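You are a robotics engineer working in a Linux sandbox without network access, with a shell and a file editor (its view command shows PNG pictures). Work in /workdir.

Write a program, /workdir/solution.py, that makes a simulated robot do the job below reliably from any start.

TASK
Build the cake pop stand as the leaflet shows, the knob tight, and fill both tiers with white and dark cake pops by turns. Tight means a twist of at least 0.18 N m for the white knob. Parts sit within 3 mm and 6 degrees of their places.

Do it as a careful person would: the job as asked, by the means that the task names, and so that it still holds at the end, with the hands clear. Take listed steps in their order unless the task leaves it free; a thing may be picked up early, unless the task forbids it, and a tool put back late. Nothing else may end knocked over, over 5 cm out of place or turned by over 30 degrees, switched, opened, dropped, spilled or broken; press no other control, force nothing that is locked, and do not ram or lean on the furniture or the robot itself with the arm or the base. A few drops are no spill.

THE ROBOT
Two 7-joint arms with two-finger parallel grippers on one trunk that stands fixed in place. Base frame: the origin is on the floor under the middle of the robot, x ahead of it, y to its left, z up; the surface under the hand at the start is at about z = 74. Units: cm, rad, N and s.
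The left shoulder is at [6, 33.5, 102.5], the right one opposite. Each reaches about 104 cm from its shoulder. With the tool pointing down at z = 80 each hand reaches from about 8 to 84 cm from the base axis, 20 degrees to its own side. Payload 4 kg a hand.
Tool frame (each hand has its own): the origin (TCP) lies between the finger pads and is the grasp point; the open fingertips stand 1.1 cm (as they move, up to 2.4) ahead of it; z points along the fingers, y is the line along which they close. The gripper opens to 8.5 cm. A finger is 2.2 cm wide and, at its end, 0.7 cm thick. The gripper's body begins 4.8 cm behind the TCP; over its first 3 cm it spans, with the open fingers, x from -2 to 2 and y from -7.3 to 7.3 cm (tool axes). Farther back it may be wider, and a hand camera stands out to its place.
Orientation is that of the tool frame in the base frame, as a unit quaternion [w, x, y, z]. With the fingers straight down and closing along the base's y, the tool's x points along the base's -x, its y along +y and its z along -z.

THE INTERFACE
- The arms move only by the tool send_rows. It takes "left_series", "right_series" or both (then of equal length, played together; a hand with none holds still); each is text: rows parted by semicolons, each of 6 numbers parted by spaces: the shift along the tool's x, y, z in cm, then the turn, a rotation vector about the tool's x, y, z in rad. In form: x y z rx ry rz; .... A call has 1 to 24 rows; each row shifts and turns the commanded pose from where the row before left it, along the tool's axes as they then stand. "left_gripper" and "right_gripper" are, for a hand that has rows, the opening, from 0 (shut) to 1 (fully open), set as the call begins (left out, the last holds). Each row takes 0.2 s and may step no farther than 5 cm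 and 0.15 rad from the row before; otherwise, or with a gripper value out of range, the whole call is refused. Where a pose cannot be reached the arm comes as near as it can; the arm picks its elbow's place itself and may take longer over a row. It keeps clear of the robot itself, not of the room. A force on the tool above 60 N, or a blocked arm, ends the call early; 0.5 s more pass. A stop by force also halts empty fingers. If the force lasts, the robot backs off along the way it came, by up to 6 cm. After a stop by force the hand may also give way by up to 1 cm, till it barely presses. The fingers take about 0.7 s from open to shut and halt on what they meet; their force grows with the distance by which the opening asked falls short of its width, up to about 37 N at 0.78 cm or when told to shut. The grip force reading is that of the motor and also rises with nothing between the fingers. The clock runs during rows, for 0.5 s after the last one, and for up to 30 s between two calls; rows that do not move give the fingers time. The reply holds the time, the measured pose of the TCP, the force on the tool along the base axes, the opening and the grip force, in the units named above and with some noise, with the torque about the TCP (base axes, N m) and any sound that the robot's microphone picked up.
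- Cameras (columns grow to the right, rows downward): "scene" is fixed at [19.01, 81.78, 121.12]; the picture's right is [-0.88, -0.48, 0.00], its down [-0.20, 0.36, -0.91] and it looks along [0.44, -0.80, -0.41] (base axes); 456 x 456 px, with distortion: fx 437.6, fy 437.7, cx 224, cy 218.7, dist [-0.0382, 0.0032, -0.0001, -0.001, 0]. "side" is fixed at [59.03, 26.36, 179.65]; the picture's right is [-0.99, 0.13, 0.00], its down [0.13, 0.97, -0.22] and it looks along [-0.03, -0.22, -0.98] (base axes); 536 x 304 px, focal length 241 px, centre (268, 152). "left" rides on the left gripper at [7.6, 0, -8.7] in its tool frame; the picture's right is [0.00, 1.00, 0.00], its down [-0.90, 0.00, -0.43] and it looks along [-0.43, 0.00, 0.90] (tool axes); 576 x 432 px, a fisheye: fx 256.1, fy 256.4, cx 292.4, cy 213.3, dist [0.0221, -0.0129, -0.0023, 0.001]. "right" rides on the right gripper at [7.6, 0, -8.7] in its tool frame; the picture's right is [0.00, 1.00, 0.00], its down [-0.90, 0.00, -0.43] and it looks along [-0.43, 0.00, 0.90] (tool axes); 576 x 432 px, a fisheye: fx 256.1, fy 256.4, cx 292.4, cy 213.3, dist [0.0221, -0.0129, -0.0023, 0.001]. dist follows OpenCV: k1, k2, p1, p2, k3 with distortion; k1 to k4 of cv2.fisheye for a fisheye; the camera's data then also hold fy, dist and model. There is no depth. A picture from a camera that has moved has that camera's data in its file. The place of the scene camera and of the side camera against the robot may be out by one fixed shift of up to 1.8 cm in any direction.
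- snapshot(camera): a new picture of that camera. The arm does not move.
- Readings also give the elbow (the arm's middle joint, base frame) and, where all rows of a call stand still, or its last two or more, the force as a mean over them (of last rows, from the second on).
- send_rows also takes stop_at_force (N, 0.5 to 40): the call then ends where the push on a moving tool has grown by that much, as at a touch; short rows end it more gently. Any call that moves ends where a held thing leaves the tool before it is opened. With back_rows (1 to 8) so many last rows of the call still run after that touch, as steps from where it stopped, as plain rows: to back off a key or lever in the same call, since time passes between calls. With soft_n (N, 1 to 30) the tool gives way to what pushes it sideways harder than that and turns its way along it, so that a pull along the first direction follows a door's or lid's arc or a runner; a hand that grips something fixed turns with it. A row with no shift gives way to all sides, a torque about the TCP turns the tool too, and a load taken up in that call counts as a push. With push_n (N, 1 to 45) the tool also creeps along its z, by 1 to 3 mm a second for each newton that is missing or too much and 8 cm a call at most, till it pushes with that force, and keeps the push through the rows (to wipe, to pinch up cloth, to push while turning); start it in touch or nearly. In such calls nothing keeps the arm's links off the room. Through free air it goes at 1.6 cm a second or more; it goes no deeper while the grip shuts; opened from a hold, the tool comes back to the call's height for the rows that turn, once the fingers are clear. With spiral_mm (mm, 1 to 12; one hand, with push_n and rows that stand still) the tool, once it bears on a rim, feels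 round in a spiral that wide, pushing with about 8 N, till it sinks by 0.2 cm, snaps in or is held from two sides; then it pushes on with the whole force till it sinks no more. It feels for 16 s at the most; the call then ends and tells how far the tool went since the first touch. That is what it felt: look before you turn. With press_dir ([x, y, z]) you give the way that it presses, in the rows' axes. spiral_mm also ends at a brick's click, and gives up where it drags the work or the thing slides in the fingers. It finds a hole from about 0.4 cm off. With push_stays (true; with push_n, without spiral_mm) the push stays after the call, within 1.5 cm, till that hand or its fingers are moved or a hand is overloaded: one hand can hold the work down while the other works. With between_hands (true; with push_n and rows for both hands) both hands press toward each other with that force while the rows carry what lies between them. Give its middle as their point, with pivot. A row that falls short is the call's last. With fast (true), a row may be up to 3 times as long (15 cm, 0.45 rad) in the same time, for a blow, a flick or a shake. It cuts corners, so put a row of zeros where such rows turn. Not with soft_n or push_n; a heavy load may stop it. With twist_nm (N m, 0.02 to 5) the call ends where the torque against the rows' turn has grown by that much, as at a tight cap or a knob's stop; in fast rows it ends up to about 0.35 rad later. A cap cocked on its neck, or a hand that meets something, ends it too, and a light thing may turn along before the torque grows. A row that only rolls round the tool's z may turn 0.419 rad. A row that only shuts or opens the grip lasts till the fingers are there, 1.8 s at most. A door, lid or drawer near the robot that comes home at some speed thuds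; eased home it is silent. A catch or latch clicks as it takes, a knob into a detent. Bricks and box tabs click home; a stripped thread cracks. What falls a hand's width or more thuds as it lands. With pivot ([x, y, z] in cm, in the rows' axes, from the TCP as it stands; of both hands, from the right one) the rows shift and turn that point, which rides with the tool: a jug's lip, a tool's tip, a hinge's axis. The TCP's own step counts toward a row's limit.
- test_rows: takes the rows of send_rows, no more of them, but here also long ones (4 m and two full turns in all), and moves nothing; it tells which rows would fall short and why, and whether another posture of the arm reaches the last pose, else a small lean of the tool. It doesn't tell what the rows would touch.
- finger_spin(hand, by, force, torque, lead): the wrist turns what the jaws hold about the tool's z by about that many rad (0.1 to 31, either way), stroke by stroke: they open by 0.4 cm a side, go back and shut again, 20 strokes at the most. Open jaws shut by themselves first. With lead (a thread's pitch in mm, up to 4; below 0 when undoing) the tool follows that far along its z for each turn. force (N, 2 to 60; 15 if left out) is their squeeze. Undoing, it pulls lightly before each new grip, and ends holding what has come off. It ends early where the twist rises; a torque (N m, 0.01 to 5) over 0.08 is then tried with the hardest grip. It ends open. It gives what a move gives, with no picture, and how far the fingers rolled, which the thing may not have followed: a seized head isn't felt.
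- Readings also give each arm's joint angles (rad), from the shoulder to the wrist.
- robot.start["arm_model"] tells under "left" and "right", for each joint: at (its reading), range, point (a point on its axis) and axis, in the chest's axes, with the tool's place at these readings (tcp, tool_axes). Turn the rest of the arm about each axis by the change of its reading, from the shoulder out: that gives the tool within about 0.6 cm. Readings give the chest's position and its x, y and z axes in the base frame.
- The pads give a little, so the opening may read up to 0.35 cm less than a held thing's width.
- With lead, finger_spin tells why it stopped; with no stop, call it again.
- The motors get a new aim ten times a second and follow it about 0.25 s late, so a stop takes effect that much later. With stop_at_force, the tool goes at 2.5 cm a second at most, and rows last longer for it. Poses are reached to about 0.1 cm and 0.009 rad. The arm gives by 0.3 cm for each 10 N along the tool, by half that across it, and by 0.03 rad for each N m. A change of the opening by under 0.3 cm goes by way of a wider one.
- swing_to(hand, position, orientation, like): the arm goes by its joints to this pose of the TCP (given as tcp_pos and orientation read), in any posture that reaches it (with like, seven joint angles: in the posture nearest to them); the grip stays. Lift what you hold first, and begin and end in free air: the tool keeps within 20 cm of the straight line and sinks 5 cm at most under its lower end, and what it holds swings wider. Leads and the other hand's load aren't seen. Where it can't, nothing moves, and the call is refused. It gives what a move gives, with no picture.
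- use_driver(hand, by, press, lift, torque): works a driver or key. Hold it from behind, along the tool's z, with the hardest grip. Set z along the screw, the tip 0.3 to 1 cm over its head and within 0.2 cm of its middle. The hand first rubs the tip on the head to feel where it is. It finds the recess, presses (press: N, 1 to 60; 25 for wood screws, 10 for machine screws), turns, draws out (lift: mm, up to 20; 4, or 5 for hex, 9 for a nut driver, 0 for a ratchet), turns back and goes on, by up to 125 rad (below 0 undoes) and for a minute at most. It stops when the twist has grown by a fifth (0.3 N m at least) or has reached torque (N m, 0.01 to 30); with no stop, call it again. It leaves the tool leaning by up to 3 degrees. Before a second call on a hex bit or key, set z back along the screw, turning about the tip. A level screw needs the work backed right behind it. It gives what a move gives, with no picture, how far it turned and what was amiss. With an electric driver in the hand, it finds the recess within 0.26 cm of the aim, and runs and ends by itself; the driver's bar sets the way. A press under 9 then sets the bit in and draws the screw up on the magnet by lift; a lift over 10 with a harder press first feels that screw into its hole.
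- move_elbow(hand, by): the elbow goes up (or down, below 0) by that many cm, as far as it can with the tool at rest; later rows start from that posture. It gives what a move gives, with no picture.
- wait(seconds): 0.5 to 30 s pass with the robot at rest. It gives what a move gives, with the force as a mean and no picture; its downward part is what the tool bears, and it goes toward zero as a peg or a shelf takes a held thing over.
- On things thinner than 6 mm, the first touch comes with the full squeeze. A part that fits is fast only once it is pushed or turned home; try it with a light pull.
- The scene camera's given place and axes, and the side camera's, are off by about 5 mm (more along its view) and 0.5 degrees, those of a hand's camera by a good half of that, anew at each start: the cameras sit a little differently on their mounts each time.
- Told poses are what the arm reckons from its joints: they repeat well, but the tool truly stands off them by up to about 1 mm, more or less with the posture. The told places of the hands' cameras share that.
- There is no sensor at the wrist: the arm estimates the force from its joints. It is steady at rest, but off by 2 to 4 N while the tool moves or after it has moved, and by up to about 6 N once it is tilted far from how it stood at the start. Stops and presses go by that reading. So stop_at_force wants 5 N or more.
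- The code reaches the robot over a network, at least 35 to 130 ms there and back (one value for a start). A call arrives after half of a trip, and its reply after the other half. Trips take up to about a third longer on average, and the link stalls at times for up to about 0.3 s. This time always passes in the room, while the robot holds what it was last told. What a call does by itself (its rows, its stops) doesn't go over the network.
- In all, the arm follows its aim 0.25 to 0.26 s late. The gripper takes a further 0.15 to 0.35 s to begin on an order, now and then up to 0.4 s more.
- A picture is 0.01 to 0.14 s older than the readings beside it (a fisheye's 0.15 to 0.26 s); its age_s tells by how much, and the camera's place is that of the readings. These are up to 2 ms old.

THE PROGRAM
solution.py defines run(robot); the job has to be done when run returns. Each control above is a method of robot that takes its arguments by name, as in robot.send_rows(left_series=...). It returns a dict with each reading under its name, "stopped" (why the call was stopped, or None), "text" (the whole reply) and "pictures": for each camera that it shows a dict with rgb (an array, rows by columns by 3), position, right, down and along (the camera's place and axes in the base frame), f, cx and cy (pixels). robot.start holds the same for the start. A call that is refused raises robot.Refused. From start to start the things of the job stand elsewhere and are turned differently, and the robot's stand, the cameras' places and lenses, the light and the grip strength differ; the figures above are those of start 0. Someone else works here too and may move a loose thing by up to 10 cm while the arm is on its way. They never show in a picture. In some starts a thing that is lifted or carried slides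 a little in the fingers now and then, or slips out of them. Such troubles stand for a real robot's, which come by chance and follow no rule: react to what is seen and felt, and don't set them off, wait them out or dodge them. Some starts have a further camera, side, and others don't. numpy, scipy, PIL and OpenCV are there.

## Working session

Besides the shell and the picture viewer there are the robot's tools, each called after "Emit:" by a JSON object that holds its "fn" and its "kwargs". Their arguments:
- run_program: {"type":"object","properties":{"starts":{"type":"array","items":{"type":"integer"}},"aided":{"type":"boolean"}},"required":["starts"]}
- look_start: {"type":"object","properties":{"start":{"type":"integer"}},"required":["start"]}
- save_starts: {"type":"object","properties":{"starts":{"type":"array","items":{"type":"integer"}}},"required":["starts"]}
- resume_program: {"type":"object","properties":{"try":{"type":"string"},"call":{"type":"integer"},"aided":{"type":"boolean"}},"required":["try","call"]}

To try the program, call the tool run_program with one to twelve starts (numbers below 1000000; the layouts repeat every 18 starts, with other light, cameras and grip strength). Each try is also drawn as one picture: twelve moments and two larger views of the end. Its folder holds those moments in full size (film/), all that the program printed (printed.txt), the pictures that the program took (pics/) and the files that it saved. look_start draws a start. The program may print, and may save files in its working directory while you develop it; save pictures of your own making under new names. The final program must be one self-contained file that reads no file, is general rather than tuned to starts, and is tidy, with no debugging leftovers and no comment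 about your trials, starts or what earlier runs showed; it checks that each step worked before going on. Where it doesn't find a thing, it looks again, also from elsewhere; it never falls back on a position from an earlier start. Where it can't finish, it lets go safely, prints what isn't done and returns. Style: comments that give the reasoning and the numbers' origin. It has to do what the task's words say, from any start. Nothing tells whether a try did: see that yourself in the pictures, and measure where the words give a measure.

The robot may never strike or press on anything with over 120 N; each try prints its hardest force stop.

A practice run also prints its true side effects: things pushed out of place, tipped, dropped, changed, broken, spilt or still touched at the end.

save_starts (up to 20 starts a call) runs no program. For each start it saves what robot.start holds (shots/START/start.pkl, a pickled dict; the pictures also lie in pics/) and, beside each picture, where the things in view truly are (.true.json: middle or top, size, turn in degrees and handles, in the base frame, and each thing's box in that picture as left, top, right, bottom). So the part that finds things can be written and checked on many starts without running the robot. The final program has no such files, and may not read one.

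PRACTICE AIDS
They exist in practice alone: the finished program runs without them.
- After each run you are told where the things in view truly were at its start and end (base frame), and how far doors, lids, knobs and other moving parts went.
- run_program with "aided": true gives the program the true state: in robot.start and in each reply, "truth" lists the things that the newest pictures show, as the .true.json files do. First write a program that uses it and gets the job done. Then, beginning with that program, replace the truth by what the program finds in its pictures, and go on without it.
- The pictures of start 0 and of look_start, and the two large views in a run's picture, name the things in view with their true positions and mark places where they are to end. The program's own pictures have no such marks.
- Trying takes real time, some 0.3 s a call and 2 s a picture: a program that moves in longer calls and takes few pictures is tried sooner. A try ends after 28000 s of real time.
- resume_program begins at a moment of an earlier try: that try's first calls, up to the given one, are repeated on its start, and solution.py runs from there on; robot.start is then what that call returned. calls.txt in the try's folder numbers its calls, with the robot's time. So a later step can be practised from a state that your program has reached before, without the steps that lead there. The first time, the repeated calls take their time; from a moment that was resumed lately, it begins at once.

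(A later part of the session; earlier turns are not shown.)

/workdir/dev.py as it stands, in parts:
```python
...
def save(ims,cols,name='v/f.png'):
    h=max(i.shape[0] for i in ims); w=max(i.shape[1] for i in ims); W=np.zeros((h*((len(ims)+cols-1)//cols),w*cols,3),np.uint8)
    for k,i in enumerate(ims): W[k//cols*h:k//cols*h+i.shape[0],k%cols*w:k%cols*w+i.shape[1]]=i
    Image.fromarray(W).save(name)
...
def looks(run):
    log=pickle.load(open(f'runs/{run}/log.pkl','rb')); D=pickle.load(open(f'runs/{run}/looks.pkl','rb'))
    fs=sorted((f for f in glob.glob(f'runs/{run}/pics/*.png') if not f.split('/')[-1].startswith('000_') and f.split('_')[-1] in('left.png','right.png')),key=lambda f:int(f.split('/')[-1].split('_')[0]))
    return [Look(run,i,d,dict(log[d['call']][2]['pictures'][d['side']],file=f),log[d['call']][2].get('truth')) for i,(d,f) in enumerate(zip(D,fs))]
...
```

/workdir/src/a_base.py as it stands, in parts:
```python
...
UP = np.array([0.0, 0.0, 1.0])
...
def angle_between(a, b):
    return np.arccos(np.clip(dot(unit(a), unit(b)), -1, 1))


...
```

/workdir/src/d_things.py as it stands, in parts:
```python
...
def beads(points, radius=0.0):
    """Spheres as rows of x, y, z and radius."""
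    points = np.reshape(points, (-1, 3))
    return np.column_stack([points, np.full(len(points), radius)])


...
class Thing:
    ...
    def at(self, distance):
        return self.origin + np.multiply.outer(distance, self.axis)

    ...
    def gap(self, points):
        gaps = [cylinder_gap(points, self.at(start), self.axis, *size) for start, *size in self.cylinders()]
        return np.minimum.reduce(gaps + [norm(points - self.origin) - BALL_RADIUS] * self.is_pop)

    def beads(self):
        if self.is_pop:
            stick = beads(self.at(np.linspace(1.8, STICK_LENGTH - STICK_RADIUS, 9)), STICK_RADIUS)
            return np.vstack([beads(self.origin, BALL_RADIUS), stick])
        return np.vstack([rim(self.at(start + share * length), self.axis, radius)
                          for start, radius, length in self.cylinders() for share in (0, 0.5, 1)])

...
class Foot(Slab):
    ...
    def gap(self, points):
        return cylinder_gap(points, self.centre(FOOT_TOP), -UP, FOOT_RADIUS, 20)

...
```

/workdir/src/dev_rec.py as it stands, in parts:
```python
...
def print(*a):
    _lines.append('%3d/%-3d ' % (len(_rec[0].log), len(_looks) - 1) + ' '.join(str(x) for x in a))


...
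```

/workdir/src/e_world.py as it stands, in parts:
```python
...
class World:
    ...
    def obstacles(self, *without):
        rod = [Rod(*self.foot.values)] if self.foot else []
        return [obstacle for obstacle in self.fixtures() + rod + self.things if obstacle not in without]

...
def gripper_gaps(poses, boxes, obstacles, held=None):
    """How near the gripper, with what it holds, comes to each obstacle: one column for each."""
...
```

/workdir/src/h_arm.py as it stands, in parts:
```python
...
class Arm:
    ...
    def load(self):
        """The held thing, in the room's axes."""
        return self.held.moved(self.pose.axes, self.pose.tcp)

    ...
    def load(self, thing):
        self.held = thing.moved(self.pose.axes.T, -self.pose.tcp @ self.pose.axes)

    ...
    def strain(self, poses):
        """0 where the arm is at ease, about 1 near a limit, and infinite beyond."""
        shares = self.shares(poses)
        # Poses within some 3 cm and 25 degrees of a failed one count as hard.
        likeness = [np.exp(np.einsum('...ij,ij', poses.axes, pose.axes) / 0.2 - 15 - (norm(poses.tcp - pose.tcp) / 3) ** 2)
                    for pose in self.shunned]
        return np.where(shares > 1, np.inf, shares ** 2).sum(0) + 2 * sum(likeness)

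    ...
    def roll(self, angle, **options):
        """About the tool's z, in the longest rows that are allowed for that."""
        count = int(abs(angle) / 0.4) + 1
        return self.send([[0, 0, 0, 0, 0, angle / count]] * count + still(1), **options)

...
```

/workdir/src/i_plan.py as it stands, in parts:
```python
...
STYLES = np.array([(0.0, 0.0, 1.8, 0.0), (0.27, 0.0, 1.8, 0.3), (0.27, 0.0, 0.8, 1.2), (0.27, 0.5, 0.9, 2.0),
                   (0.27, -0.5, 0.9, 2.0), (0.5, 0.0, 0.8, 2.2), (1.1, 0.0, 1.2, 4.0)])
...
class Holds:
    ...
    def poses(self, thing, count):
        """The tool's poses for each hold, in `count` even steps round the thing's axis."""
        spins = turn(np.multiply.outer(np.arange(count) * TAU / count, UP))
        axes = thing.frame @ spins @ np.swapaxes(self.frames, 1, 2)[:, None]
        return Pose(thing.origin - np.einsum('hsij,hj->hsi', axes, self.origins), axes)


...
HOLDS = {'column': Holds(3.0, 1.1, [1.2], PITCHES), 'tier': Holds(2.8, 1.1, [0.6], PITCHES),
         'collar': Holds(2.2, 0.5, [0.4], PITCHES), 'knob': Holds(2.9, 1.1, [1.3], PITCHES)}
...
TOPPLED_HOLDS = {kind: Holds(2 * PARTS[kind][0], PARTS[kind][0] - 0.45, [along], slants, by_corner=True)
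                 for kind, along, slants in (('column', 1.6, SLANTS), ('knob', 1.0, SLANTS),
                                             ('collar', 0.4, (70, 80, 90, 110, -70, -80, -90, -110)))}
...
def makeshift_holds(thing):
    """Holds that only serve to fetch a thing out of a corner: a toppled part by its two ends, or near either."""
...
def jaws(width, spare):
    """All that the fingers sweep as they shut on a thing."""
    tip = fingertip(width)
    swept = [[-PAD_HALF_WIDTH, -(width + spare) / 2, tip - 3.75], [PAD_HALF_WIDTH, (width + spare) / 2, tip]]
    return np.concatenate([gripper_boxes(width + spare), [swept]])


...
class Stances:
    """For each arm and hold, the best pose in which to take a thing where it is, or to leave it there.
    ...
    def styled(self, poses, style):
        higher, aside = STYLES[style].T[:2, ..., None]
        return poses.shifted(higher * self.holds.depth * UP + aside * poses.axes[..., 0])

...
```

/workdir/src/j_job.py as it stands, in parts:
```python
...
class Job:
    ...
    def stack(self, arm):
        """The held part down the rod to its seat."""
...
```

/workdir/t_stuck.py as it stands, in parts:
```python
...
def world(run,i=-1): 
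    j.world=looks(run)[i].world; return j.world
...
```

```bash
cd /workdir && cat t_stuck.py dev.py | head -120; cat > /tmp/path.py <<'E'
import pickle,sys,numpy as np
from scipy.spatial.transform import Rotation as R
np.set_printoptions(precision=2,suppress=True,linewidth=200)
run=sys.argv[1]; h=sys.argv[2]; calls=list(map(int,sys.argv[3:]))
L=pickle.load(open(f'runs/{run}/log.pkl','rb'))
j=calls[0]-1
while 'left_tcp_pos' not in L[j][2]: j-=1
r=L[j][2]; p=np.array(r[h+'_tcp_pos']); A=R.from_quat(np.roll(r[h+'_orientation'],-1)).as_matrix()
for c in calls:
    n,k,r=L[c]
    for row in k[h+'_series'].split(';'):
        v=np.array(row.split(),float); p=p+A@v[:3]; A=A@R.from_rotvec(v[3:]).as_matrix()
        print(p,A[:,2],A[:,0],'wrist',p-31*A[:,2])
    B=R.from_quat(np.roll(r[h+'_orientation'],-1)).as_matrix()
    print('  got',r[h+'_tcp_pos'],B[:,2],B[:,0],r[h+'_elbow'],r['left_elbow'],r['text'][-200:].replace('\n','|'))
E
python3 /tmp/path.py 021_start101 right 263 264 | awk 'NR%3==0 || /got/' | cut -c1-330
```

```text
from t_mock import *
import builtins; P=builtins.print; G['print']=lambda *a:0
r=Mock(); r.bad=set(); r.width={}; j=r.job=Job(r)
def world(run,i=-1): 
    j.world=looks(run)[i].world; return j.world
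if __name__=='__main__':
  for run,kind in (('020_start88','collar'),('020_start91','knob'),('020_start93','knob'),('020_start97','tier')):
    w=world(run); t=next(t for t in w.things if t.kind==kind); H=TOPPLED_HOLDS[kind] if t.toppled else HOLDS[kind]
    S=Stances(w,j.arms,t,H,True)
    P(run,t.at(t.length/2),t.axis,[(round(float(o.gap(t.beads()[:,:3]).min()),2),type(o).__name__) for o in S.obstacles if o.gap(t.beads()[:,:3]).min()<3]); P(S.costs.round(1))
    if not t.toppled: P(' target',Stances(w,j.arms,w.seat(kind),H,False,[t]).costs.round(1))
    # best gaps
    ps=H.poses(t,24); ok=(angle_between(ps.ahead,-UP)<1.22)&np.isfinite(np.minimum(*[a.strain(ps) for a in j.arms])); q=ps[ok]
    for st in range(len(STYLES)-1):
        g=gripper_gaps(S.styled(q,st),jaws(H.width,STYLES[st,2]),S.obstacles); i=g.min(1).argmax(); P('  style',st,'best gap %.2f'%g[i].min(),type(S.obstacles[g[i].argmin()]).__name__,q[i].ahead,end=';')
    P()
import sys,glob,warnings,time; sys.path.insert(0,'/workdir')
from data import *
for f in sorted(glob.glob('/workdir/src/[a-y]_*.py')): exec(compile(open(f).read(),f,'exec'))
np.set_printoptions(precision=2,suppress=True,linewidth=200)
def views_of(run,mounts=None,told=False):
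    out=[]; T={}
    for sd,p,r,t in shots(run):
        v=View(p,sd,r[sd+'_tcp_pos'],r[sd+'_grip_width'],np.zeros(6) if mounts is None else mounts[sd]); v.rgb=p['rgb']; v.pic=p; v.truth=t
        if told: v.tcp=np.array(p['position'])-v.tool@CAMERA_PLACE; v.set_mount(np.zeros(6) if mounts is None else mounts[sd])
        out.append(v)
        for x in t or []: T[(x['name'],tuple(np.round(np.array(x['centre'])/2)))]=x
    return out,list(T.values())
def named(T,n): return [t for t in T if n in t['name']]
def draw(v,edges,sc=3,box=None,gamma=0.7):
    im=cv2.resize((255*(v.rgb/255.)**gamma).astype(np.uint8),None,fx=sc,fy=sc,interpolation=cv2.INTER_CUBIC)
    for e in edges:
        for u in v.project(e.points if hasattr(e,'points') else np.asarray(e).reshape(-1,3)): cv2.circle(im,tuple(int(round(((x+.5)*sc-.5)*4)) for x in u),4,(0,255,0),-1,cv2.LINE_AA,2)
    if box is not None: l,t,r,b=[int(x*sc) for x in box]; im=np.pad(im,((600,600),(600,600),(0,0)))[t+600:b+600,l+600:r+600]
    return im
def save(ims,cols,name='v/f.png'):
    h=max(i.shape[0] for i in ims); w=max(i.shape[1] for i in ims); W=np.zeros((h*((len(ims)+cols-1)//cols),w*cols,3),np.uint8)
    for k,i in enumerate(ims): W[k//cols*h:k//cols*h+i.shape[0],k%cols*w:k%cols*w+i.shape[1]]=i
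    Image.fromarray(W).save(name)
class Look:
    """One recorded look: view(), world, arm (pose, held, load), about (Things among the caller's locals), truth."""
    def __init__(s,run,i,d,pic,truth):
        s.run,s.i,s.d,s.pic,s.truth,s.caller=run,i,d,pic,truth,d['caller']
        s.about={k:Thing(*v) for k,v in d['about'].items()}
        w=s.world=World()
        for n,c in dict(foot=Foot,block=Block,tray=Tray,leaflet=Leaflet,cup=Cup).items():
            if d['slabs'][n] is not None: setattr(w,n,c(*d['slabs'][n]))
        w.things=[Thing(*t) for t in d['things']]; w.built=d['built']; w.tier_turn=d['tier_turn']
        a=s.arm=Arm.__new__(Arm); a.side=d['side']; a.sign=1 if a.side=='left' else -1; a.shoulder=SHOULDER*[1,a.sign,1]
        a.pose=Pose(d['tcp'],d['axes']); a.opening=d['opening']; a.width=d['width']; a.mount=d['mount']; a.held=d['held'] and Thing(*d['held'])
    def view(s,mount=None):
        p=dict(s.pic); p['rgb']=np.array(Image.open(p['file']).convert('RGB'))
        v=View(p,s.d['side'],s.d['tcp'],s.d['opening'],s.d['mount'] if mount is None else mount); v.rgb=p['rgb']; return v
def looks(run):
    log=pickle.load(open(f'runs/{run}/log.pkl','rb')); D=pickle.load(open(f'runs/{run}/looks.pkl','rb'))
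    fs=sorted((f for f in glob.glob(f'runs/{run}/pics/*.png') if not f.split('/')[-1].startswith('000_') and f.split('_')[-1] in('left.png','right.png')),key=lambda f:int(f.split('/')[-1].split('_')[0]))
    return [Look(run,i,d,dict(log[d['call']][2]['pictures'][d['side']],file=f),log[d['call']][2].get('truth')) for i,(d,f) in enumerate(zip(D,fs))]
def shown(edges): return [e.points[e.shown] for e in edges if e.shown.any()]
def crop(v,p,edges=(),r=50,sc=4):
    u=v.project(np.asarray(p,float)); return draw(v,edges,sc,(u[0]-r,u[1]-r,u[0]+r,u[1]+r))[:2*r*sc,:2*r*sc]
[ 40.96 -44.7  103.46] [ 0.08  0.   -1.  ] [0.95 0.31 0.07] wrist [ 38.59 -44.81 134.37]
[ 41.9  -38.33 102.04] [ 0.16  0.   -0.99] [0.79 0.6  0.13] wrist [ 37.04 -38.43 132.66]
[ 42.83 -31.96 100.63] [ 0.24  0.   -0.97] [0.56 0.82 0.14] wrist [ 35.52 -32.04 130.75]
[ 43.77 -25.58  99.21] [ 0.31  0.   -0.95] [0.27 0.96 0.09] wrist [ 34.05 -25.66 128.65]
[ 44.7  -19.21  97.79] [ 0.39  0.   -0.92] [-0.03  1.   -0.01] wrist [ 32.64 -19.27 126.35]
[ 45.64 -12.84  96.37] [ 0.46  0.   -0.89] [-0.31  0.94 -0.16] wrist [ 31.31 -12.89 123.86]
[46.57 -6.47 94.96] [ 0.53  0.   -0.85] [-0.53  0.78 -0.33] wrist [ 30.08  -6.5  121.2 ]
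[47.51 -0.1  93.54] [ 0.6  0.  -0.8] [-0.67  0.54 -0.5 ] wrist [ 28.95  -0.12 118.37]
  got [47.41, -0.01, 93.56] [ 0.6  0.  -0.8] [-0.67  0.54 -0.5 ] [11.19, -14.5, 139.89] [31.4, 9.01, 126.0] ]|right_elbow: [11.19, -14.5, 139.89]|right joints allow a turn about the tool's z of: [2.618, 0.0]|chest position: [-0.0, 0.01, 102.49]|chest axes: [[1.0, 0.0, 0.0], [0.0, 1.0, 0.0], [0.0, 0.0, 1.0]]
[48.13  4.15 92.59] [ 0.64  0.   -0.77] [-0.72  0.35 -0.6 ] wrist [ 28.26   4.14 116.39]
[49.06 10.52 91.18] [ 0.7   0.   -0.71] [-0.71  0.04 -0.7 ] wrist [ 27.34  10.52 113.29]
[49.17 11.23 87.8 ] [ 0.71 -0.   -0.71] [-0.71  0.   -0.71] wrist [ 27.25  11.23 109.72]
[49.17 11.23 83.52] [ 0.71 -0.   -0.71] [-0.71  0.   -0.71] wrist [ 27.25  11.23 105.44]
  got [47.42, -0.05, 93.59] [ 0.6  0.  -0.8] [-0.67  0.55 -0.5 ] [11.21, -14.61, 140.0] [31.29, 8.98, 126.0] r arm; short by 2.2 cm and 0.105 rad)|right joints allow a turn about the tool's z of: [2.618, 0.0]|chest position: [-0.0, 0.01, 102.49]|chest axes: [[1.0, 0.0, 0.0], [0.0, 1.0, 0.0], [0.0, 0.0, 1.0]]
```

```bash
cd /workdir && export OMP_NUM_THREADS=1 && cat t_see.py; python3 t_see.py 021_start100@75.2,33.6,75 021_start107@96.3,40.9,76; cat > /tmp/s.py <<'E'
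import sys; sys.path.insert(0,'/workdir')
from t_stuck import *
for run,kind,i in (('021_start100','collar',-1),('021_start107','column',40)):
    w=world(run,i); t=next(t for t in w.things if t.kind==kind); H=TOPPLED_HOLDS[kind] if t.toppled else HOLDS[kind]
    S=Stances(w,j.arms,t,H,True)
    P(run,t.at(t.length/2),t.axis,w.leaflet.values,[(round(float(o.gap(t.beads()[:,:3]).min()),2),type(o).__name__) for o in S.obstacles if o.gap(t.beads()[:,:3]).min()<8]); P(S.costs.round(1))
    for H in [H]+makeshift_holds(t):
      ps=H.poses(t,24); ok=(angle_between(ps.ahead,-UP)<1.22)&np.isfinite(np.minimum(*[a.strain(ps) for a in j.arms])); q=ps[ok]
      P(' reachable',ok.sum())
      if not ok.any(): continue
      for st in range(len(STYLES)-1):
        g=gripper_gaps(S.styled(q,st),jaws(H.width,STYLES[st,2]),S.obstacles); k=g.min(1).argmax(); P('  style',st,'best gap %.2f'%g[k].min(),type(S.obstacles[g[k].argmin()]).__name__,q[k].ahead)
E
python3 /tmp/s.py
```

```text
from dev import *
ims=[]
for a in sys.argv[1:]:
    run,p=a.split('@'); p=np.array(p.split(','),float); L=looks(run)[-12:]
    V=[l.view() for l in L]; N=near_views(V,p,8)
    N=[N[0],max(N,key=lambda v:norm((v.position-p)[:2]))]
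    ims+=[crop(v,p,(),75,2) for v in N]
save(ims,4)
021_start100 [75.13 33.65 75.1 ] [ 0.09 -1.    0.  ] [76.68 19.02  0.06] [(-0.0, 'Bench'), (5.16, 'Tray'), (-0.43, 'Leaflet')]
[[inf inf inf inf inf inf inf inf]
 [inf inf inf inf inf inf inf inf]]
 reachable 20
  style 0 best gap -1.25 Leaflet [ 0.5  -0.3  -0.81]
  style 1 best gap -1.16 Leaflet [ 0.5  -0.3  -0.81]
  style 2 best gap -1.03 Leaflet [ 0.5  -0.3  -0.81]
  style 3 best gap -1.18 Leaflet [ 0.5  -0.3  -0.81]
  style 4 best gap -0.91 Leaflet [ 0.5  -0.3  -0.81]
  style 5 best gap -0.96 Leaflet [ 0.5  -0.3  -0.81]
 reachable 2
  style 0 best gap -0.60 Leaflet [ 0.26  0.02 -0.97]
  style 1 best gap -0.52 Leaflet [ 0.26  0.02 -0.97]
  style 2 best gap -0.51 Leaflet [ 0.26  0.02 -0.97]
  style 3 best gap -0.87 Leaflet [ 0.26  0.02 -0.97]
  style 4 best gap -0.16 Leaflet [ 0.26  0.02 -0.97]
  style 5 best gap -0.44 Leaflet [ 0.26  0.02 -0.97]
 reachable 82
  style 0 best gap -1.13 Leaflet [ 0.42 -0.67 -0.61]
  style 1 best gap -1.04 Leaflet [ 0.42 -0.67 -0.61]
  style 2 best gap -0.88 Leaflet [ 0.42 -0.67 -0.61]
  style 3 best gap -1.18 Leaflet [ 0.5  -0.33 -0.8 ]
  style 4 best gap -0.61 Leaflet [ 0.42 -0.67 -0.61]
  style 5 best gap -0.81 Leaflet [ 0.42 -0.67 -0.61]
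021_start107 [96.16 40.91 76.  ] [-0. -0. -1.] [82.39 13.7  -0.02] [(-0.0, 'Bench'), (4.48, 'Leaflet')]
[[inf inf inf inf inf inf inf inf inf]
 [inf inf inf inf inf inf inf inf inf]]
 reachable 10
  style 0 best gap -0.62 Cup [ 0.68 -0.18 -0.71]
  style 1 best gap -0.62 Cup [ 0.68 -0.18 -0.71]
  style 2 best gap -0.62 Cup [ 0.68 -0.18 -0.71]
  style 3 best gap -0.62 Bench [ 0.68 -0.18 -0.71]
  style 4 best gap -0.62 Bench [ 0.68 -0.18 -0.71]
  style 5 best gap -0.62 Cup [ 0.68 -0.18 -0.71]
```

View /workdir/v/f.png

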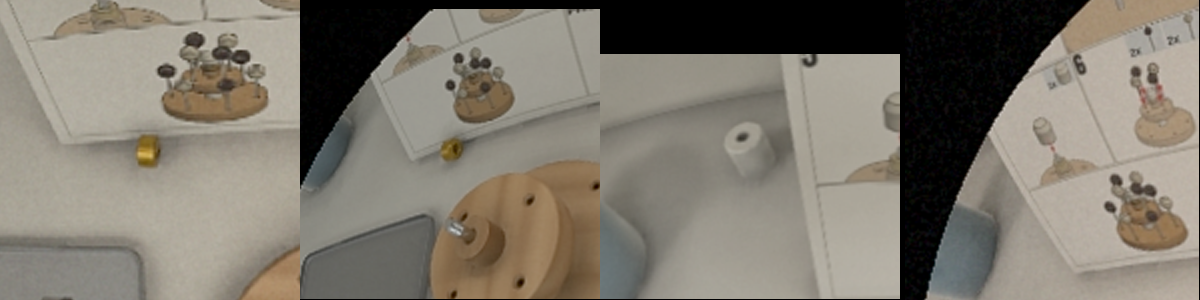

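```bash
cd /workdir && cat src/e_world.py && grep -n "class Leaflet" -A42 src/d_things.py
```

```text
# ------------------------------------------------------------------ what is known of the room

class Hole:
    """A hole for a stick; colour is what the leaflet wants in it, or None in the drying block."""

    def __init__(self, owner, index, mouth, depth, colour):
        self.owner, self.index, self.mouth, self.depth, self.colour = owner, index, mouth, depth, colour
        self.ball = mouth + (STICK_LENGTH - depth) * UP

    def holds(self, pop):
        # A stick has some play in its hole, and may not have gone all the way in.
        return pop.is_pop and norm(pop.origin - self.ball - 0.3 * UP) < 1.3


class World:
    def __init__(self):
        self.foot = self.block = self.tray = self.leaflet = self.cup = None
        self.things = []        # the pops, and the parts that are not on the rod
        self.built = []         # the kinds of the parts on the rod
        self.tier_turn = np.pi / 4      # from the foot's x axis to a hole of the tier, as the leaflet shows

    def seat(self, kind):
        """A part as it sits in the finished stand."""
        return Thing(kind, self.foot.centre(SEATS[kind] + PARTS[kind][1]), -UP, heading(self.foot.yaw + self.tier_turn))

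    def next_part(self):
        return next((kind for kind in PARTS if kind not in self.built), None)

    def on_rod(self, thing):
        """Whether a part has the rod in its bore, or rests on its tip."""
        return not thing.is_pop and thing.steep and Rod(*self.foot.values).gap(thing.end) < 0.4

    def holes(self):
        """In the leaflet's view from above, the foot's left hole and the tier's far left one are dark."""
        owners = [('block', self.block.holes(), BLOCK_HOLE_DEPTH)] if self.block else []
        if 'tier' in self.built:
            owners.append(('tier', self.seat('tier').holes(), HOLE_DEPTH))
        owners.append(('foot', self.foot.holes(), HOLE_DEPTH))
        return [Hole(owner, i, mouth, depth, None if owner == 'block' else COLOURS[(i + 1) % 2])
                for owner, mouths, depth in owners for i, mouth in enumerate(mouths)]

    def pop_in(self, hole):
        return next(filter(hole.holds, self.things), None)

    def filled(self, hole):
        """Whether a hole has the pop in it that the leaflet wants there."""
        return any(hole.holds(thing) and thing.kind == hole.colour for thing in self.things)

    def hole_of(self, thing):
        return next((hole for hole in self.holes() if hole.holds(thing)), None)

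    def fixtures(self):
        found = [Bench()] + [slab for slab in (self.foot, self.block, self.tray, self.leaflet, self.cup) if slab]
        return found + [self.seat(kind) for kind in self.built]

    def obstacles(self, *without):
        rod = [Rod(*self.foot.values)] if self.foot else []
        return [obstacle for obstacle in self.fixtures() + rod + self.things if obstacle not in without]

    def room(self, points):
        """The free space round points, leaving the loose things out."""
        return np.minimum.reduce([fixture.gap(points) for fixture in self.fixtures()])

    def wooden_tops(self):
        """The foot, the block and the built tier, each with the height of its face."""
        tops = [(self.foot, FOOT_TOP), (self.block, BLOCK_TOP), ('tier' in self.built and self.seat('tier'), TIER_TOP)]
        return [(solid, top) for solid, top in tops if solid]

    def floor(self, points):
        """The height of the flat surface under each point."""
        floor = np.full(points.shape[:-1], TABLE)
        for solid, top in [(self.tray, TRAY_FLOOR), (self.tray, TRAY_RIM)] * bool(self.tray) + self.wooden_tops():
            floor[(top < points[..., 2]) & (solid.gap(points * [1, 1, 0] + (top - 0.05) * UP) < 0)] = top
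        return floor

    def bed(self, place, radius):
        """Where a round, flat underside comes to rest: its middle lies as low as the floor lets it.

        Returns the middle and the way up from it.
        """
        offsets = level_patch(radius, radius / 12).reshape(-1, 3)
        offsets = offsets[norm(offsets) < radius]
        floor = self.floor(at_height(place, ROD_TOP) + offsets)
        *slope, height = optimize.linprog(UP, -(offsets + UP), -floor, bounds=(None, None)).x
        return at_height(place, height), unit(UP - [*slope, 0])

    def hides(self, view, points):
        """Which points the foot, the block or the tier hide: the line of sight comes out through their top."""
        sight, hidden = view.position - points, False
        for solid, top in self.wooden_tops():
            rise = top - 0.1 - points[..., 2:]
            hidden = hidden | ((rise[..., 0] > 0) & (solid.gap(points + sight * rise / sight[..., 2:]) < 0.3))
        return hidden


def box_gaps(points, boxes):
    """The distance from each point to the nearest of the boxes."""
    return beyond(*(np.maximum(boxes[:, 0, i] - points[..., i, None], points[..., i, None] - boxes[:, 1, i])
                    for i in range(3))).min(-1)


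def gripper_gaps(poses, boxes, obstacles, held=None):
    """How near the gripper, with what it holds, comes to each obstacle: one column for each."""
    corners = np.vstack([beads(box_corners(box)) for box in boxes])
    spheres = np.vstack([corners, held.beads()]) if held else corners
    centres = poses.to_room(spheres[:, :3])
    low, high = boxes[:, 0].min(0) - 4, boxes[:, 1].max(0) + 4
    columns = []
    for obstacle in obstacles:
        edges = obstacle.beads()
        # A pop is all beads, so the gripper's corners tell nothing new about it.
        first = len(corners) * getattr(obstacle, 'is_pop', False)
        faces = (obstacle.gap(centres[:, first:]) - spheres[first:, 3]).min(1, initial=9.0)
        local = poses.to_tool(edges[:, :3])
        near = np.all((local > low) & (local < high), -1)
        gaps = np.full(near.shape, 9.0)
        gaps[near] = box_gaps(local[near], boxes)
        columns.append(np.minimum(faces, (gaps - edges[:, 3]).min(1, initial=9.0)))
    return np.column_stack(columns)
287:class Leaflet(Slab):
288-    """An A3 card that leans back by 30 degrees; the middle is that of its lower edge."""
289-    HALF_WIDTH, HEIGHT, LEAN = 21.0, 30.5, np.pi / 6
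290-
291-    def __init__(self, x, y, yaw):
292-        super().__init__(x, y, yaw)
293-        self.card = self.axes @ turn([0, self.LEAN, 0])     # x: into the card, y: left, z: up the card
294-
295-    def printed(self, left, up):
296-        return self.middle + TABLE * UP + self.card @ [0, left, up]
297-
298-    def gap(self, points):
299-        """The card counts as solid from its face back, and as 0.5 cm larger than it is."""
300-        into, left, up = np.moveaxis((points - self.printed(0, 0)) @ self.card, -1, 0)
301-        return beyond(-into, abs(left) - self.HALF_WIDTH, up - self.HEIGHT) - 0.5
302-
303-    def beads(self):
304-        return beads([self.printed(side * self.HALF_WIDTH, up) for side in (1, -1) for up in range(31)], 0.5)
305-
306-    def outline(self, view):
307-        # The view from above is a brown disc; the stand beside it ends in a flatter arc.
308-        disc = circle(self.printed(-10.1, 5.1), self.card[:, 0], 3.4, 24, WARM, 1)
309-        arc = circle(self.printed(10.0, 5.6), self.card[:, 0], 3.9, 36, WARM, 1)
310-        return [disc, arc.only(arc.outward @ self.card[:, 2] < -0.7)]
311-
312-
313-class Cup(Slab):
314-    """It stands at the edge of the pictures, so it counts as 0.5 cm wider than it is."""
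315-
316-    def gap(self, points):
317-        return cylinder_gap(points, self.centre(CUP_TOP), -UP, CUP_RADIUS + 0.5, 20)
318-
319-    def beads(self):
320-        return rim(self.centre(CUP_TOP), UP, CUP_RADIUS + 0.5)
321-
322-    def outline(self, view):
323-        top = circle(self.centre(CUP_TOP), UP, CUP_RADIUS, 36, WARM, -1)
324-        sides = flanks(self.centre(TABLE + 4), self.centre(CUP_TOP - 1), CUP_RADIUS - 0.2, view, 10, WARM, -1)
325-        return [top.only(~top.facing(view)), *sides]
326-
327-
328-class Bench:
329-    """The table, the wall behind it, and the next table to the right with other people's things."""
```

```bash
cd /workdir && sed -n 328,346p src/d_things.py; cat src/b_gripper.py; grep -n "WALL" src/*.py; python3 - <<'E'
from PIL import Image
import glob
fs=sorted(glob.glob('runs/021_start107/pics/000_*.png')); print(fs)
fs2=sorted(glob.glob('runs/021_start107/film/*')); print(fs2[-4:])
ims=[Image.open(f).convert('RGB') for f in fs if 'scene' in f or 'side' in f]+[Image.open(fs2[-1]).convert('RGB')]
W=Image.new('RGB',(sum(i.width for i in ims),max(i.height for i in ims))); x=0
for i in ims: W.paste(i,(x,0)); x+=i.width
W.save('v/f.png'); print(W.size)
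E
```

```text
class Bench:
    """The table, the wall behind it, and the next table to the right with other people's things."""

    def gap(self, points):
        return np.minimum.reduce([points[..., 2] - TABLE, 98 - points[..., 0],
                                  beyond(points[..., 1] + 60, points[..., 2] - (TABLE + 25))])

    def beads(self):
        return beads([])


def fit_slab(slab, views, spread=(0.5, 0.5, 0.04), reaches=(6, 4, 2.5, 2)):
    fit = Fit(views, lambda values, view: type(slab)(*values).outline(view), slab.values, spread, reaches)
    return type(slab)(*fit.values), fit


def fit_thing(thing, views, spread, reaches=(6, 4, 2.5, 2)):
    fit = Fit(views, lambda values, view: thing.nudged(values).outline(view), np.zeros(6), spread, reaches)
    return thing.nudged(fit.values), fit


# ------------------------------------------------------------------ the gripper

OPEN = 8.5
RELEASE = 1.0       # the fingers let go by this much
PAD_HALF_WIDTH = 1.1
PAD_THICKNESS = 0.75
CAMERA_PLACE = np.array([7.6, 0.0, -8.7])
CAMERA_TILT = 0.4443            # the camera looks along (-0.43, 0, 0.90) of the tool
CAMERA_AXES = turn([0, -CAMERA_TILT, 0]) @ turn([0, 0, np.pi / 2])


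def fingertip(opening):
    """How far the fingertips stand ahead of the TCP: they swing forward as they shut."""
    return float(np.interp(opening, [1.5, 3.0, 4.5, 6.5, OPEN], [2.4, 2.35, 2.14, 1.7, 1.06]))


def finger_boxes(opening):
    """Corners (low, high) in tool axes of boxes round the pads, their backs and the links."""
    half, tip = opening / 2, fingertip(opening)
    one = np.array([
        [[-PAD_HALF_WIDTH, half, tip - 3.75], [PAD_HALF_WIDTH, half + PAD_THICKNESS, tip]],
        [[-0.9, half + PAD_THICKNESS, tip - 3.75], [0.9, half + 1.25, tip - 0.6]],
        [[-1.5, half, tip - 5.2], [1.5, half + 1.8, tip - 3.7]],
        [[-1.5, half, tip - 5.2], [1.5, half + 3.3, tip - 4.1]],
        [[-1.9, min(half, 2.5), -9.5], [1.9, max(6.8, half + 3.2), tip - 5.0]]])
    other = np.sort(one * [1, -1, 1], axis=1)
    palm = [[[-2.0, -4.0, -10.0], [2.0, 4.0, -4.8]]]
    return np.concatenate([one, other, palm])


# What lies behind the palm: the base, its cable box, the camera, the camera's holder
# and the wrist, whose centre is 31 cm behind the TCP.
BODY_BOXES = np.array([
    [[-3.9, -3.9, -14.0], [3.9, 3.9, -7.0]],
    [[-5.3, -2.0, -12.4], [-3.0, 2.0, -8.2]],
    [[4.0, -1.5, -12.5], [10.2, 1.5, -8.2]],
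    [[3.7, -4.7, -16.5], [8.0, 4.7, -14.0]],
    [[-4.5, -4.5, -36.0], [4.5, 4.5, -14.0]]])


def gripper_boxes(opening):
    """The fingers, and the body with 0.5 cm to spare for its cables and screws."""
    return np.concatenate([finger_boxes(opening), BODY_BOXES + [[-0.5], [0.5]]])


def box_corners(box):
    return np.array(list(itertools.product(*box.T)))


def box_edges(box, spacing):
    """Points along the twelve edges of a box."""
    corners = box_corners(box)
    return np.concatenate([
        np.linspace(a, b, int(norm(b - a) / spacing) + 2)
        for a, b in itertools.combinations(corners, 2) if np.count_nonzero(a != b) == 1])
['runs/021_start107/pics/000_left.png', 'runs/021_start107/pics/000_right.png', 'runs/021_start107/pics/000_scene.png', 'runs/021_start107/pics/000_side.png']
['runs/021_start107/film/08_280s.png', 'runs/021_start107/film/09_334s.png', 'runs/021_start107/film/10_446s.png', 'runs/021_start107/film/11_513s.png']
(1632, 456)
```

View /workdir/v/f.png

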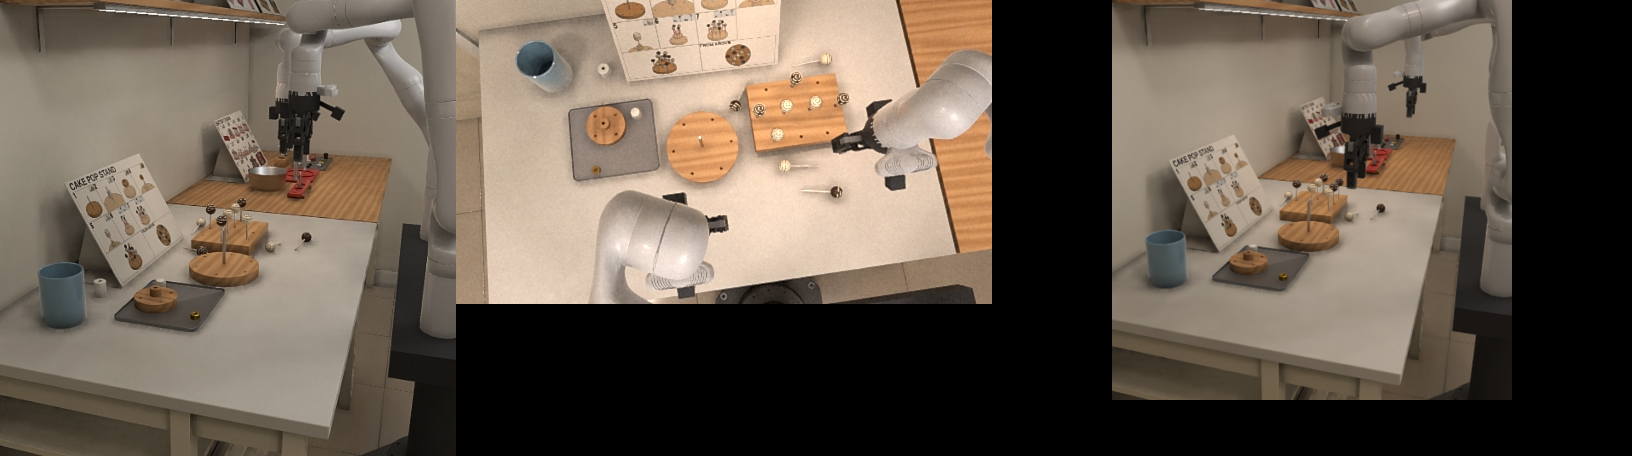

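```bash
cd /workdir && export OMP_NUM_THREADS=1 && cat > /tmp/wall.py <<'E'
import sys; sys.path.insert(0,'/workdir')
from dev import *
import json
ims=[]
for run in ('021_start107','021_start100','021_start104','021_start101'):
    f=f'runs/{run}/pics/000_scene.png'; d=json.load(open(f[:-4]+'.json')); rgb=np.array(Image.open(f).convert('RGB'))
    R=np.array([d['right'],d['down'],d['along']]); p=np.array(d['position'])
    X,Y=np.meshgrid(np.arange(115,10,-.25),np.arange(85,-65,-.4),indexing='ij')
    P=(np.stack([X,Y,0*X+74],-1)-p)@R.T
    u=(d['cx']+d['f']*P[...,0]/P[...,2]).astype('f4'); v=(d['cy']+d['f']*P[...,1]/P[...,2]).astype('f4')
    im=cv2.remap(rgb,u,v,cv2.INTER_LINEAR); im=(255*(im/255.)**.7).astype('u1')
    for x in range(20,115,10): im[int((115-x)*4),::4]=(255,0,0); cv2.putText(im,str(x),(2,int((115-x)*4)-2),0,.4,(255,255,0))
    ims.append(im); print(run,looks(run)[14].world.leaflet.values,looks(run)[14].world.cup.values)
save(ims,4)
E
python3 /tmp/wall.py
```

```text
021_start107 [82.41 13.68 -0.02] [87.78 54.38  0.  ]
021_start100 [76.7  19.    0.06] [82.83 59.48  0.  ]
021_start104 [74.26 15.15  0.  ] [82.76 44.5   0.  ]
021_start101 [79.87 12.3  -0.04] [87.87 49.5   0.  ]
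```

View /workdir/v/f.png

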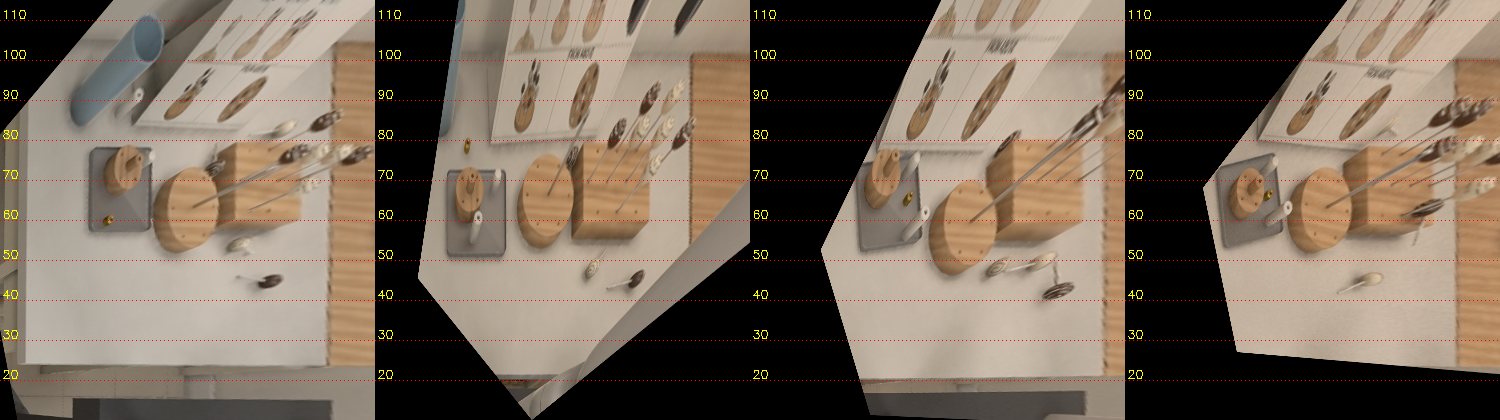

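```bash
cd /workdir && export OMP_NUM_THREADS=1 && ls runs/021_start102 runs/019_start80; tail -c 600 runs/021_start102/printed.txt; python3 - <<'E'
import sys; sys.path.insert(0,'/workdir')
from dev import *
out={}
for run in sorted(glob.glob('runs/019_*')+glob.glob('runs/020_*')+glob.glob('runs/021_*')):
    D=pickle.load(open(run+'/looks.pkl','rb')); s=D[15]['slabs']; n=int(run.split('start')[1])%18
    out.setdefault(n,[]).append('%.1f/%.1f/%.1f'%(s['leaflet'][0],s['cup'][0],s['block'][0]))
for n in sorted(out): print(n,out[n])
E
grep -n -B3 -A3 "no free way\|did not stay" runs/021_start104/dev.txt runs/021_start110/dev.txt | grep -v " part " | cut -c1-170
```

```text
runs/019_start80:
calls.txt
dev.txt
film
film.png
log.pkl
looks.pkl
pics
printed.txt
solution.py

runs/021_start102:
calls.txt
dev.txt
film
film.png
log.pkl
looks.pkl
pics
printed.txt
solution.py
 51/15  Trouble: DEV let go of the column at [61. 18. 92.].
132/38  Trouble: DEV let go of the tier at [59. 46. 91.].
308/69  The knob bears a twist of about 0.32 N m.
377/82  Trouble: DEV let go of the pop at [56. -3. 92.].
660/158 The stand is built and filled.
0 ['77.0/82.9/62.4', '77.0/82.9/62.5']
1 ['82.9/87.9/67.4', '82.9/88.0/67.4']
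2 ['80.3/87.9/67.5', '80.3/87.9/67.4']
3 ['76.8/83.1/62.4', '76.9/82.7/62.5']
4 ['80.3/87.8/67.4', '80.4/87.8/67.4']
5 ['74.5/83.0/62.5', '74.3/82.7/62.5']
6 ['80.5/88.0/67.4', '80.4/87.9/67.4']
7 ['81.6/87.8/67.5', '81.8/87.9/67.4']
8 ['82.0/87.7/67.4', '81.9/87.8/67.4']
9 ['81.5/88.1/67.5', '81.1/87.8/67.4']
10 ['76.8/82.8/62.4', '76.7/82.8/62.3']
11 ['79.9/87.9/67.4', '79.9/87.9/67.4']
12 ['78.0/82.9/62.4', '77.9/82.9/62.4']
13 ['82.3/87.6/67.4', '82.4/87.9/67.4']
14 ['74.3/82.9/62.5', '74.3/82.8/62.4']
15 ['78.4/82.8/62.3', '78.6/82.9/62.5']
16 ['77.0/82.8/62.3', '77.0/82.8/62.4']
17 ['82.6/88.0/67.5', '82.4/87.8/67.4']
runs/021_start104/dev.txt-142-470/106    resight white [0.07 0.01 0.  ] 48 0.64
runs/021_start104/dev.txt-143-470/106    lying stick 0.81 was 0.82 turned 0.0 [-0.  0. -0.]
runs/021_start104/dev.txt-144-473/106    opening 0.45
runs/021_start104/dev.txt:145:474/106 Trouble: there is no free way for the right hand.
runs/021_start104/dev.txt-146-509/122    hidden []
runs/021_start104/dev.txt-147-509/122    survey [54.83  6.   -0.02] 45 ['column', 'tier', 'collar', 'knob'] whi whi:b whi:b whi dar dar:b dar dar:b dar:b
runs/021_start104/dev.txt-148-512/123    held white [-0.02  0.    0.    0.  ] [0.08 0.04 0.   0.06] 48 0.85 0.80
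--
runs/021_start110/dev.txt-243-588/133    hole [-0.02  0.09  0.  ] 0.58
runs/021_start110/dev.txt-244-590/133    sink -0.03 True [ 1.9 -4.5 -1.8]
runs/021_start110/dev.txt-245-593/134    resight dark [ 0.04 -0.07  0.  ] 47 0.34
runs/021_start110/dev.txt:246:593/134 Trouble: the dark cake pop did not stay where it was put.
runs/021_start110/dev.txt-247-630/150    hidden []
runs/021_start110/dev.txt-248-630/150    survey [63.91 10.28  0.18] 37 ['column', 'tier', 'collar', 'knob'] whi whi:t whi:t whi:f whi:f dar dar:f dar:t dar:f dar:t
runs/021_start110/dev.txt-249-630/150 dark [ 84.3 -16.3  75.5] -> [48.3 -8.  75.6] right pitch -100 yaw -40 style 3 cost 8.2
```

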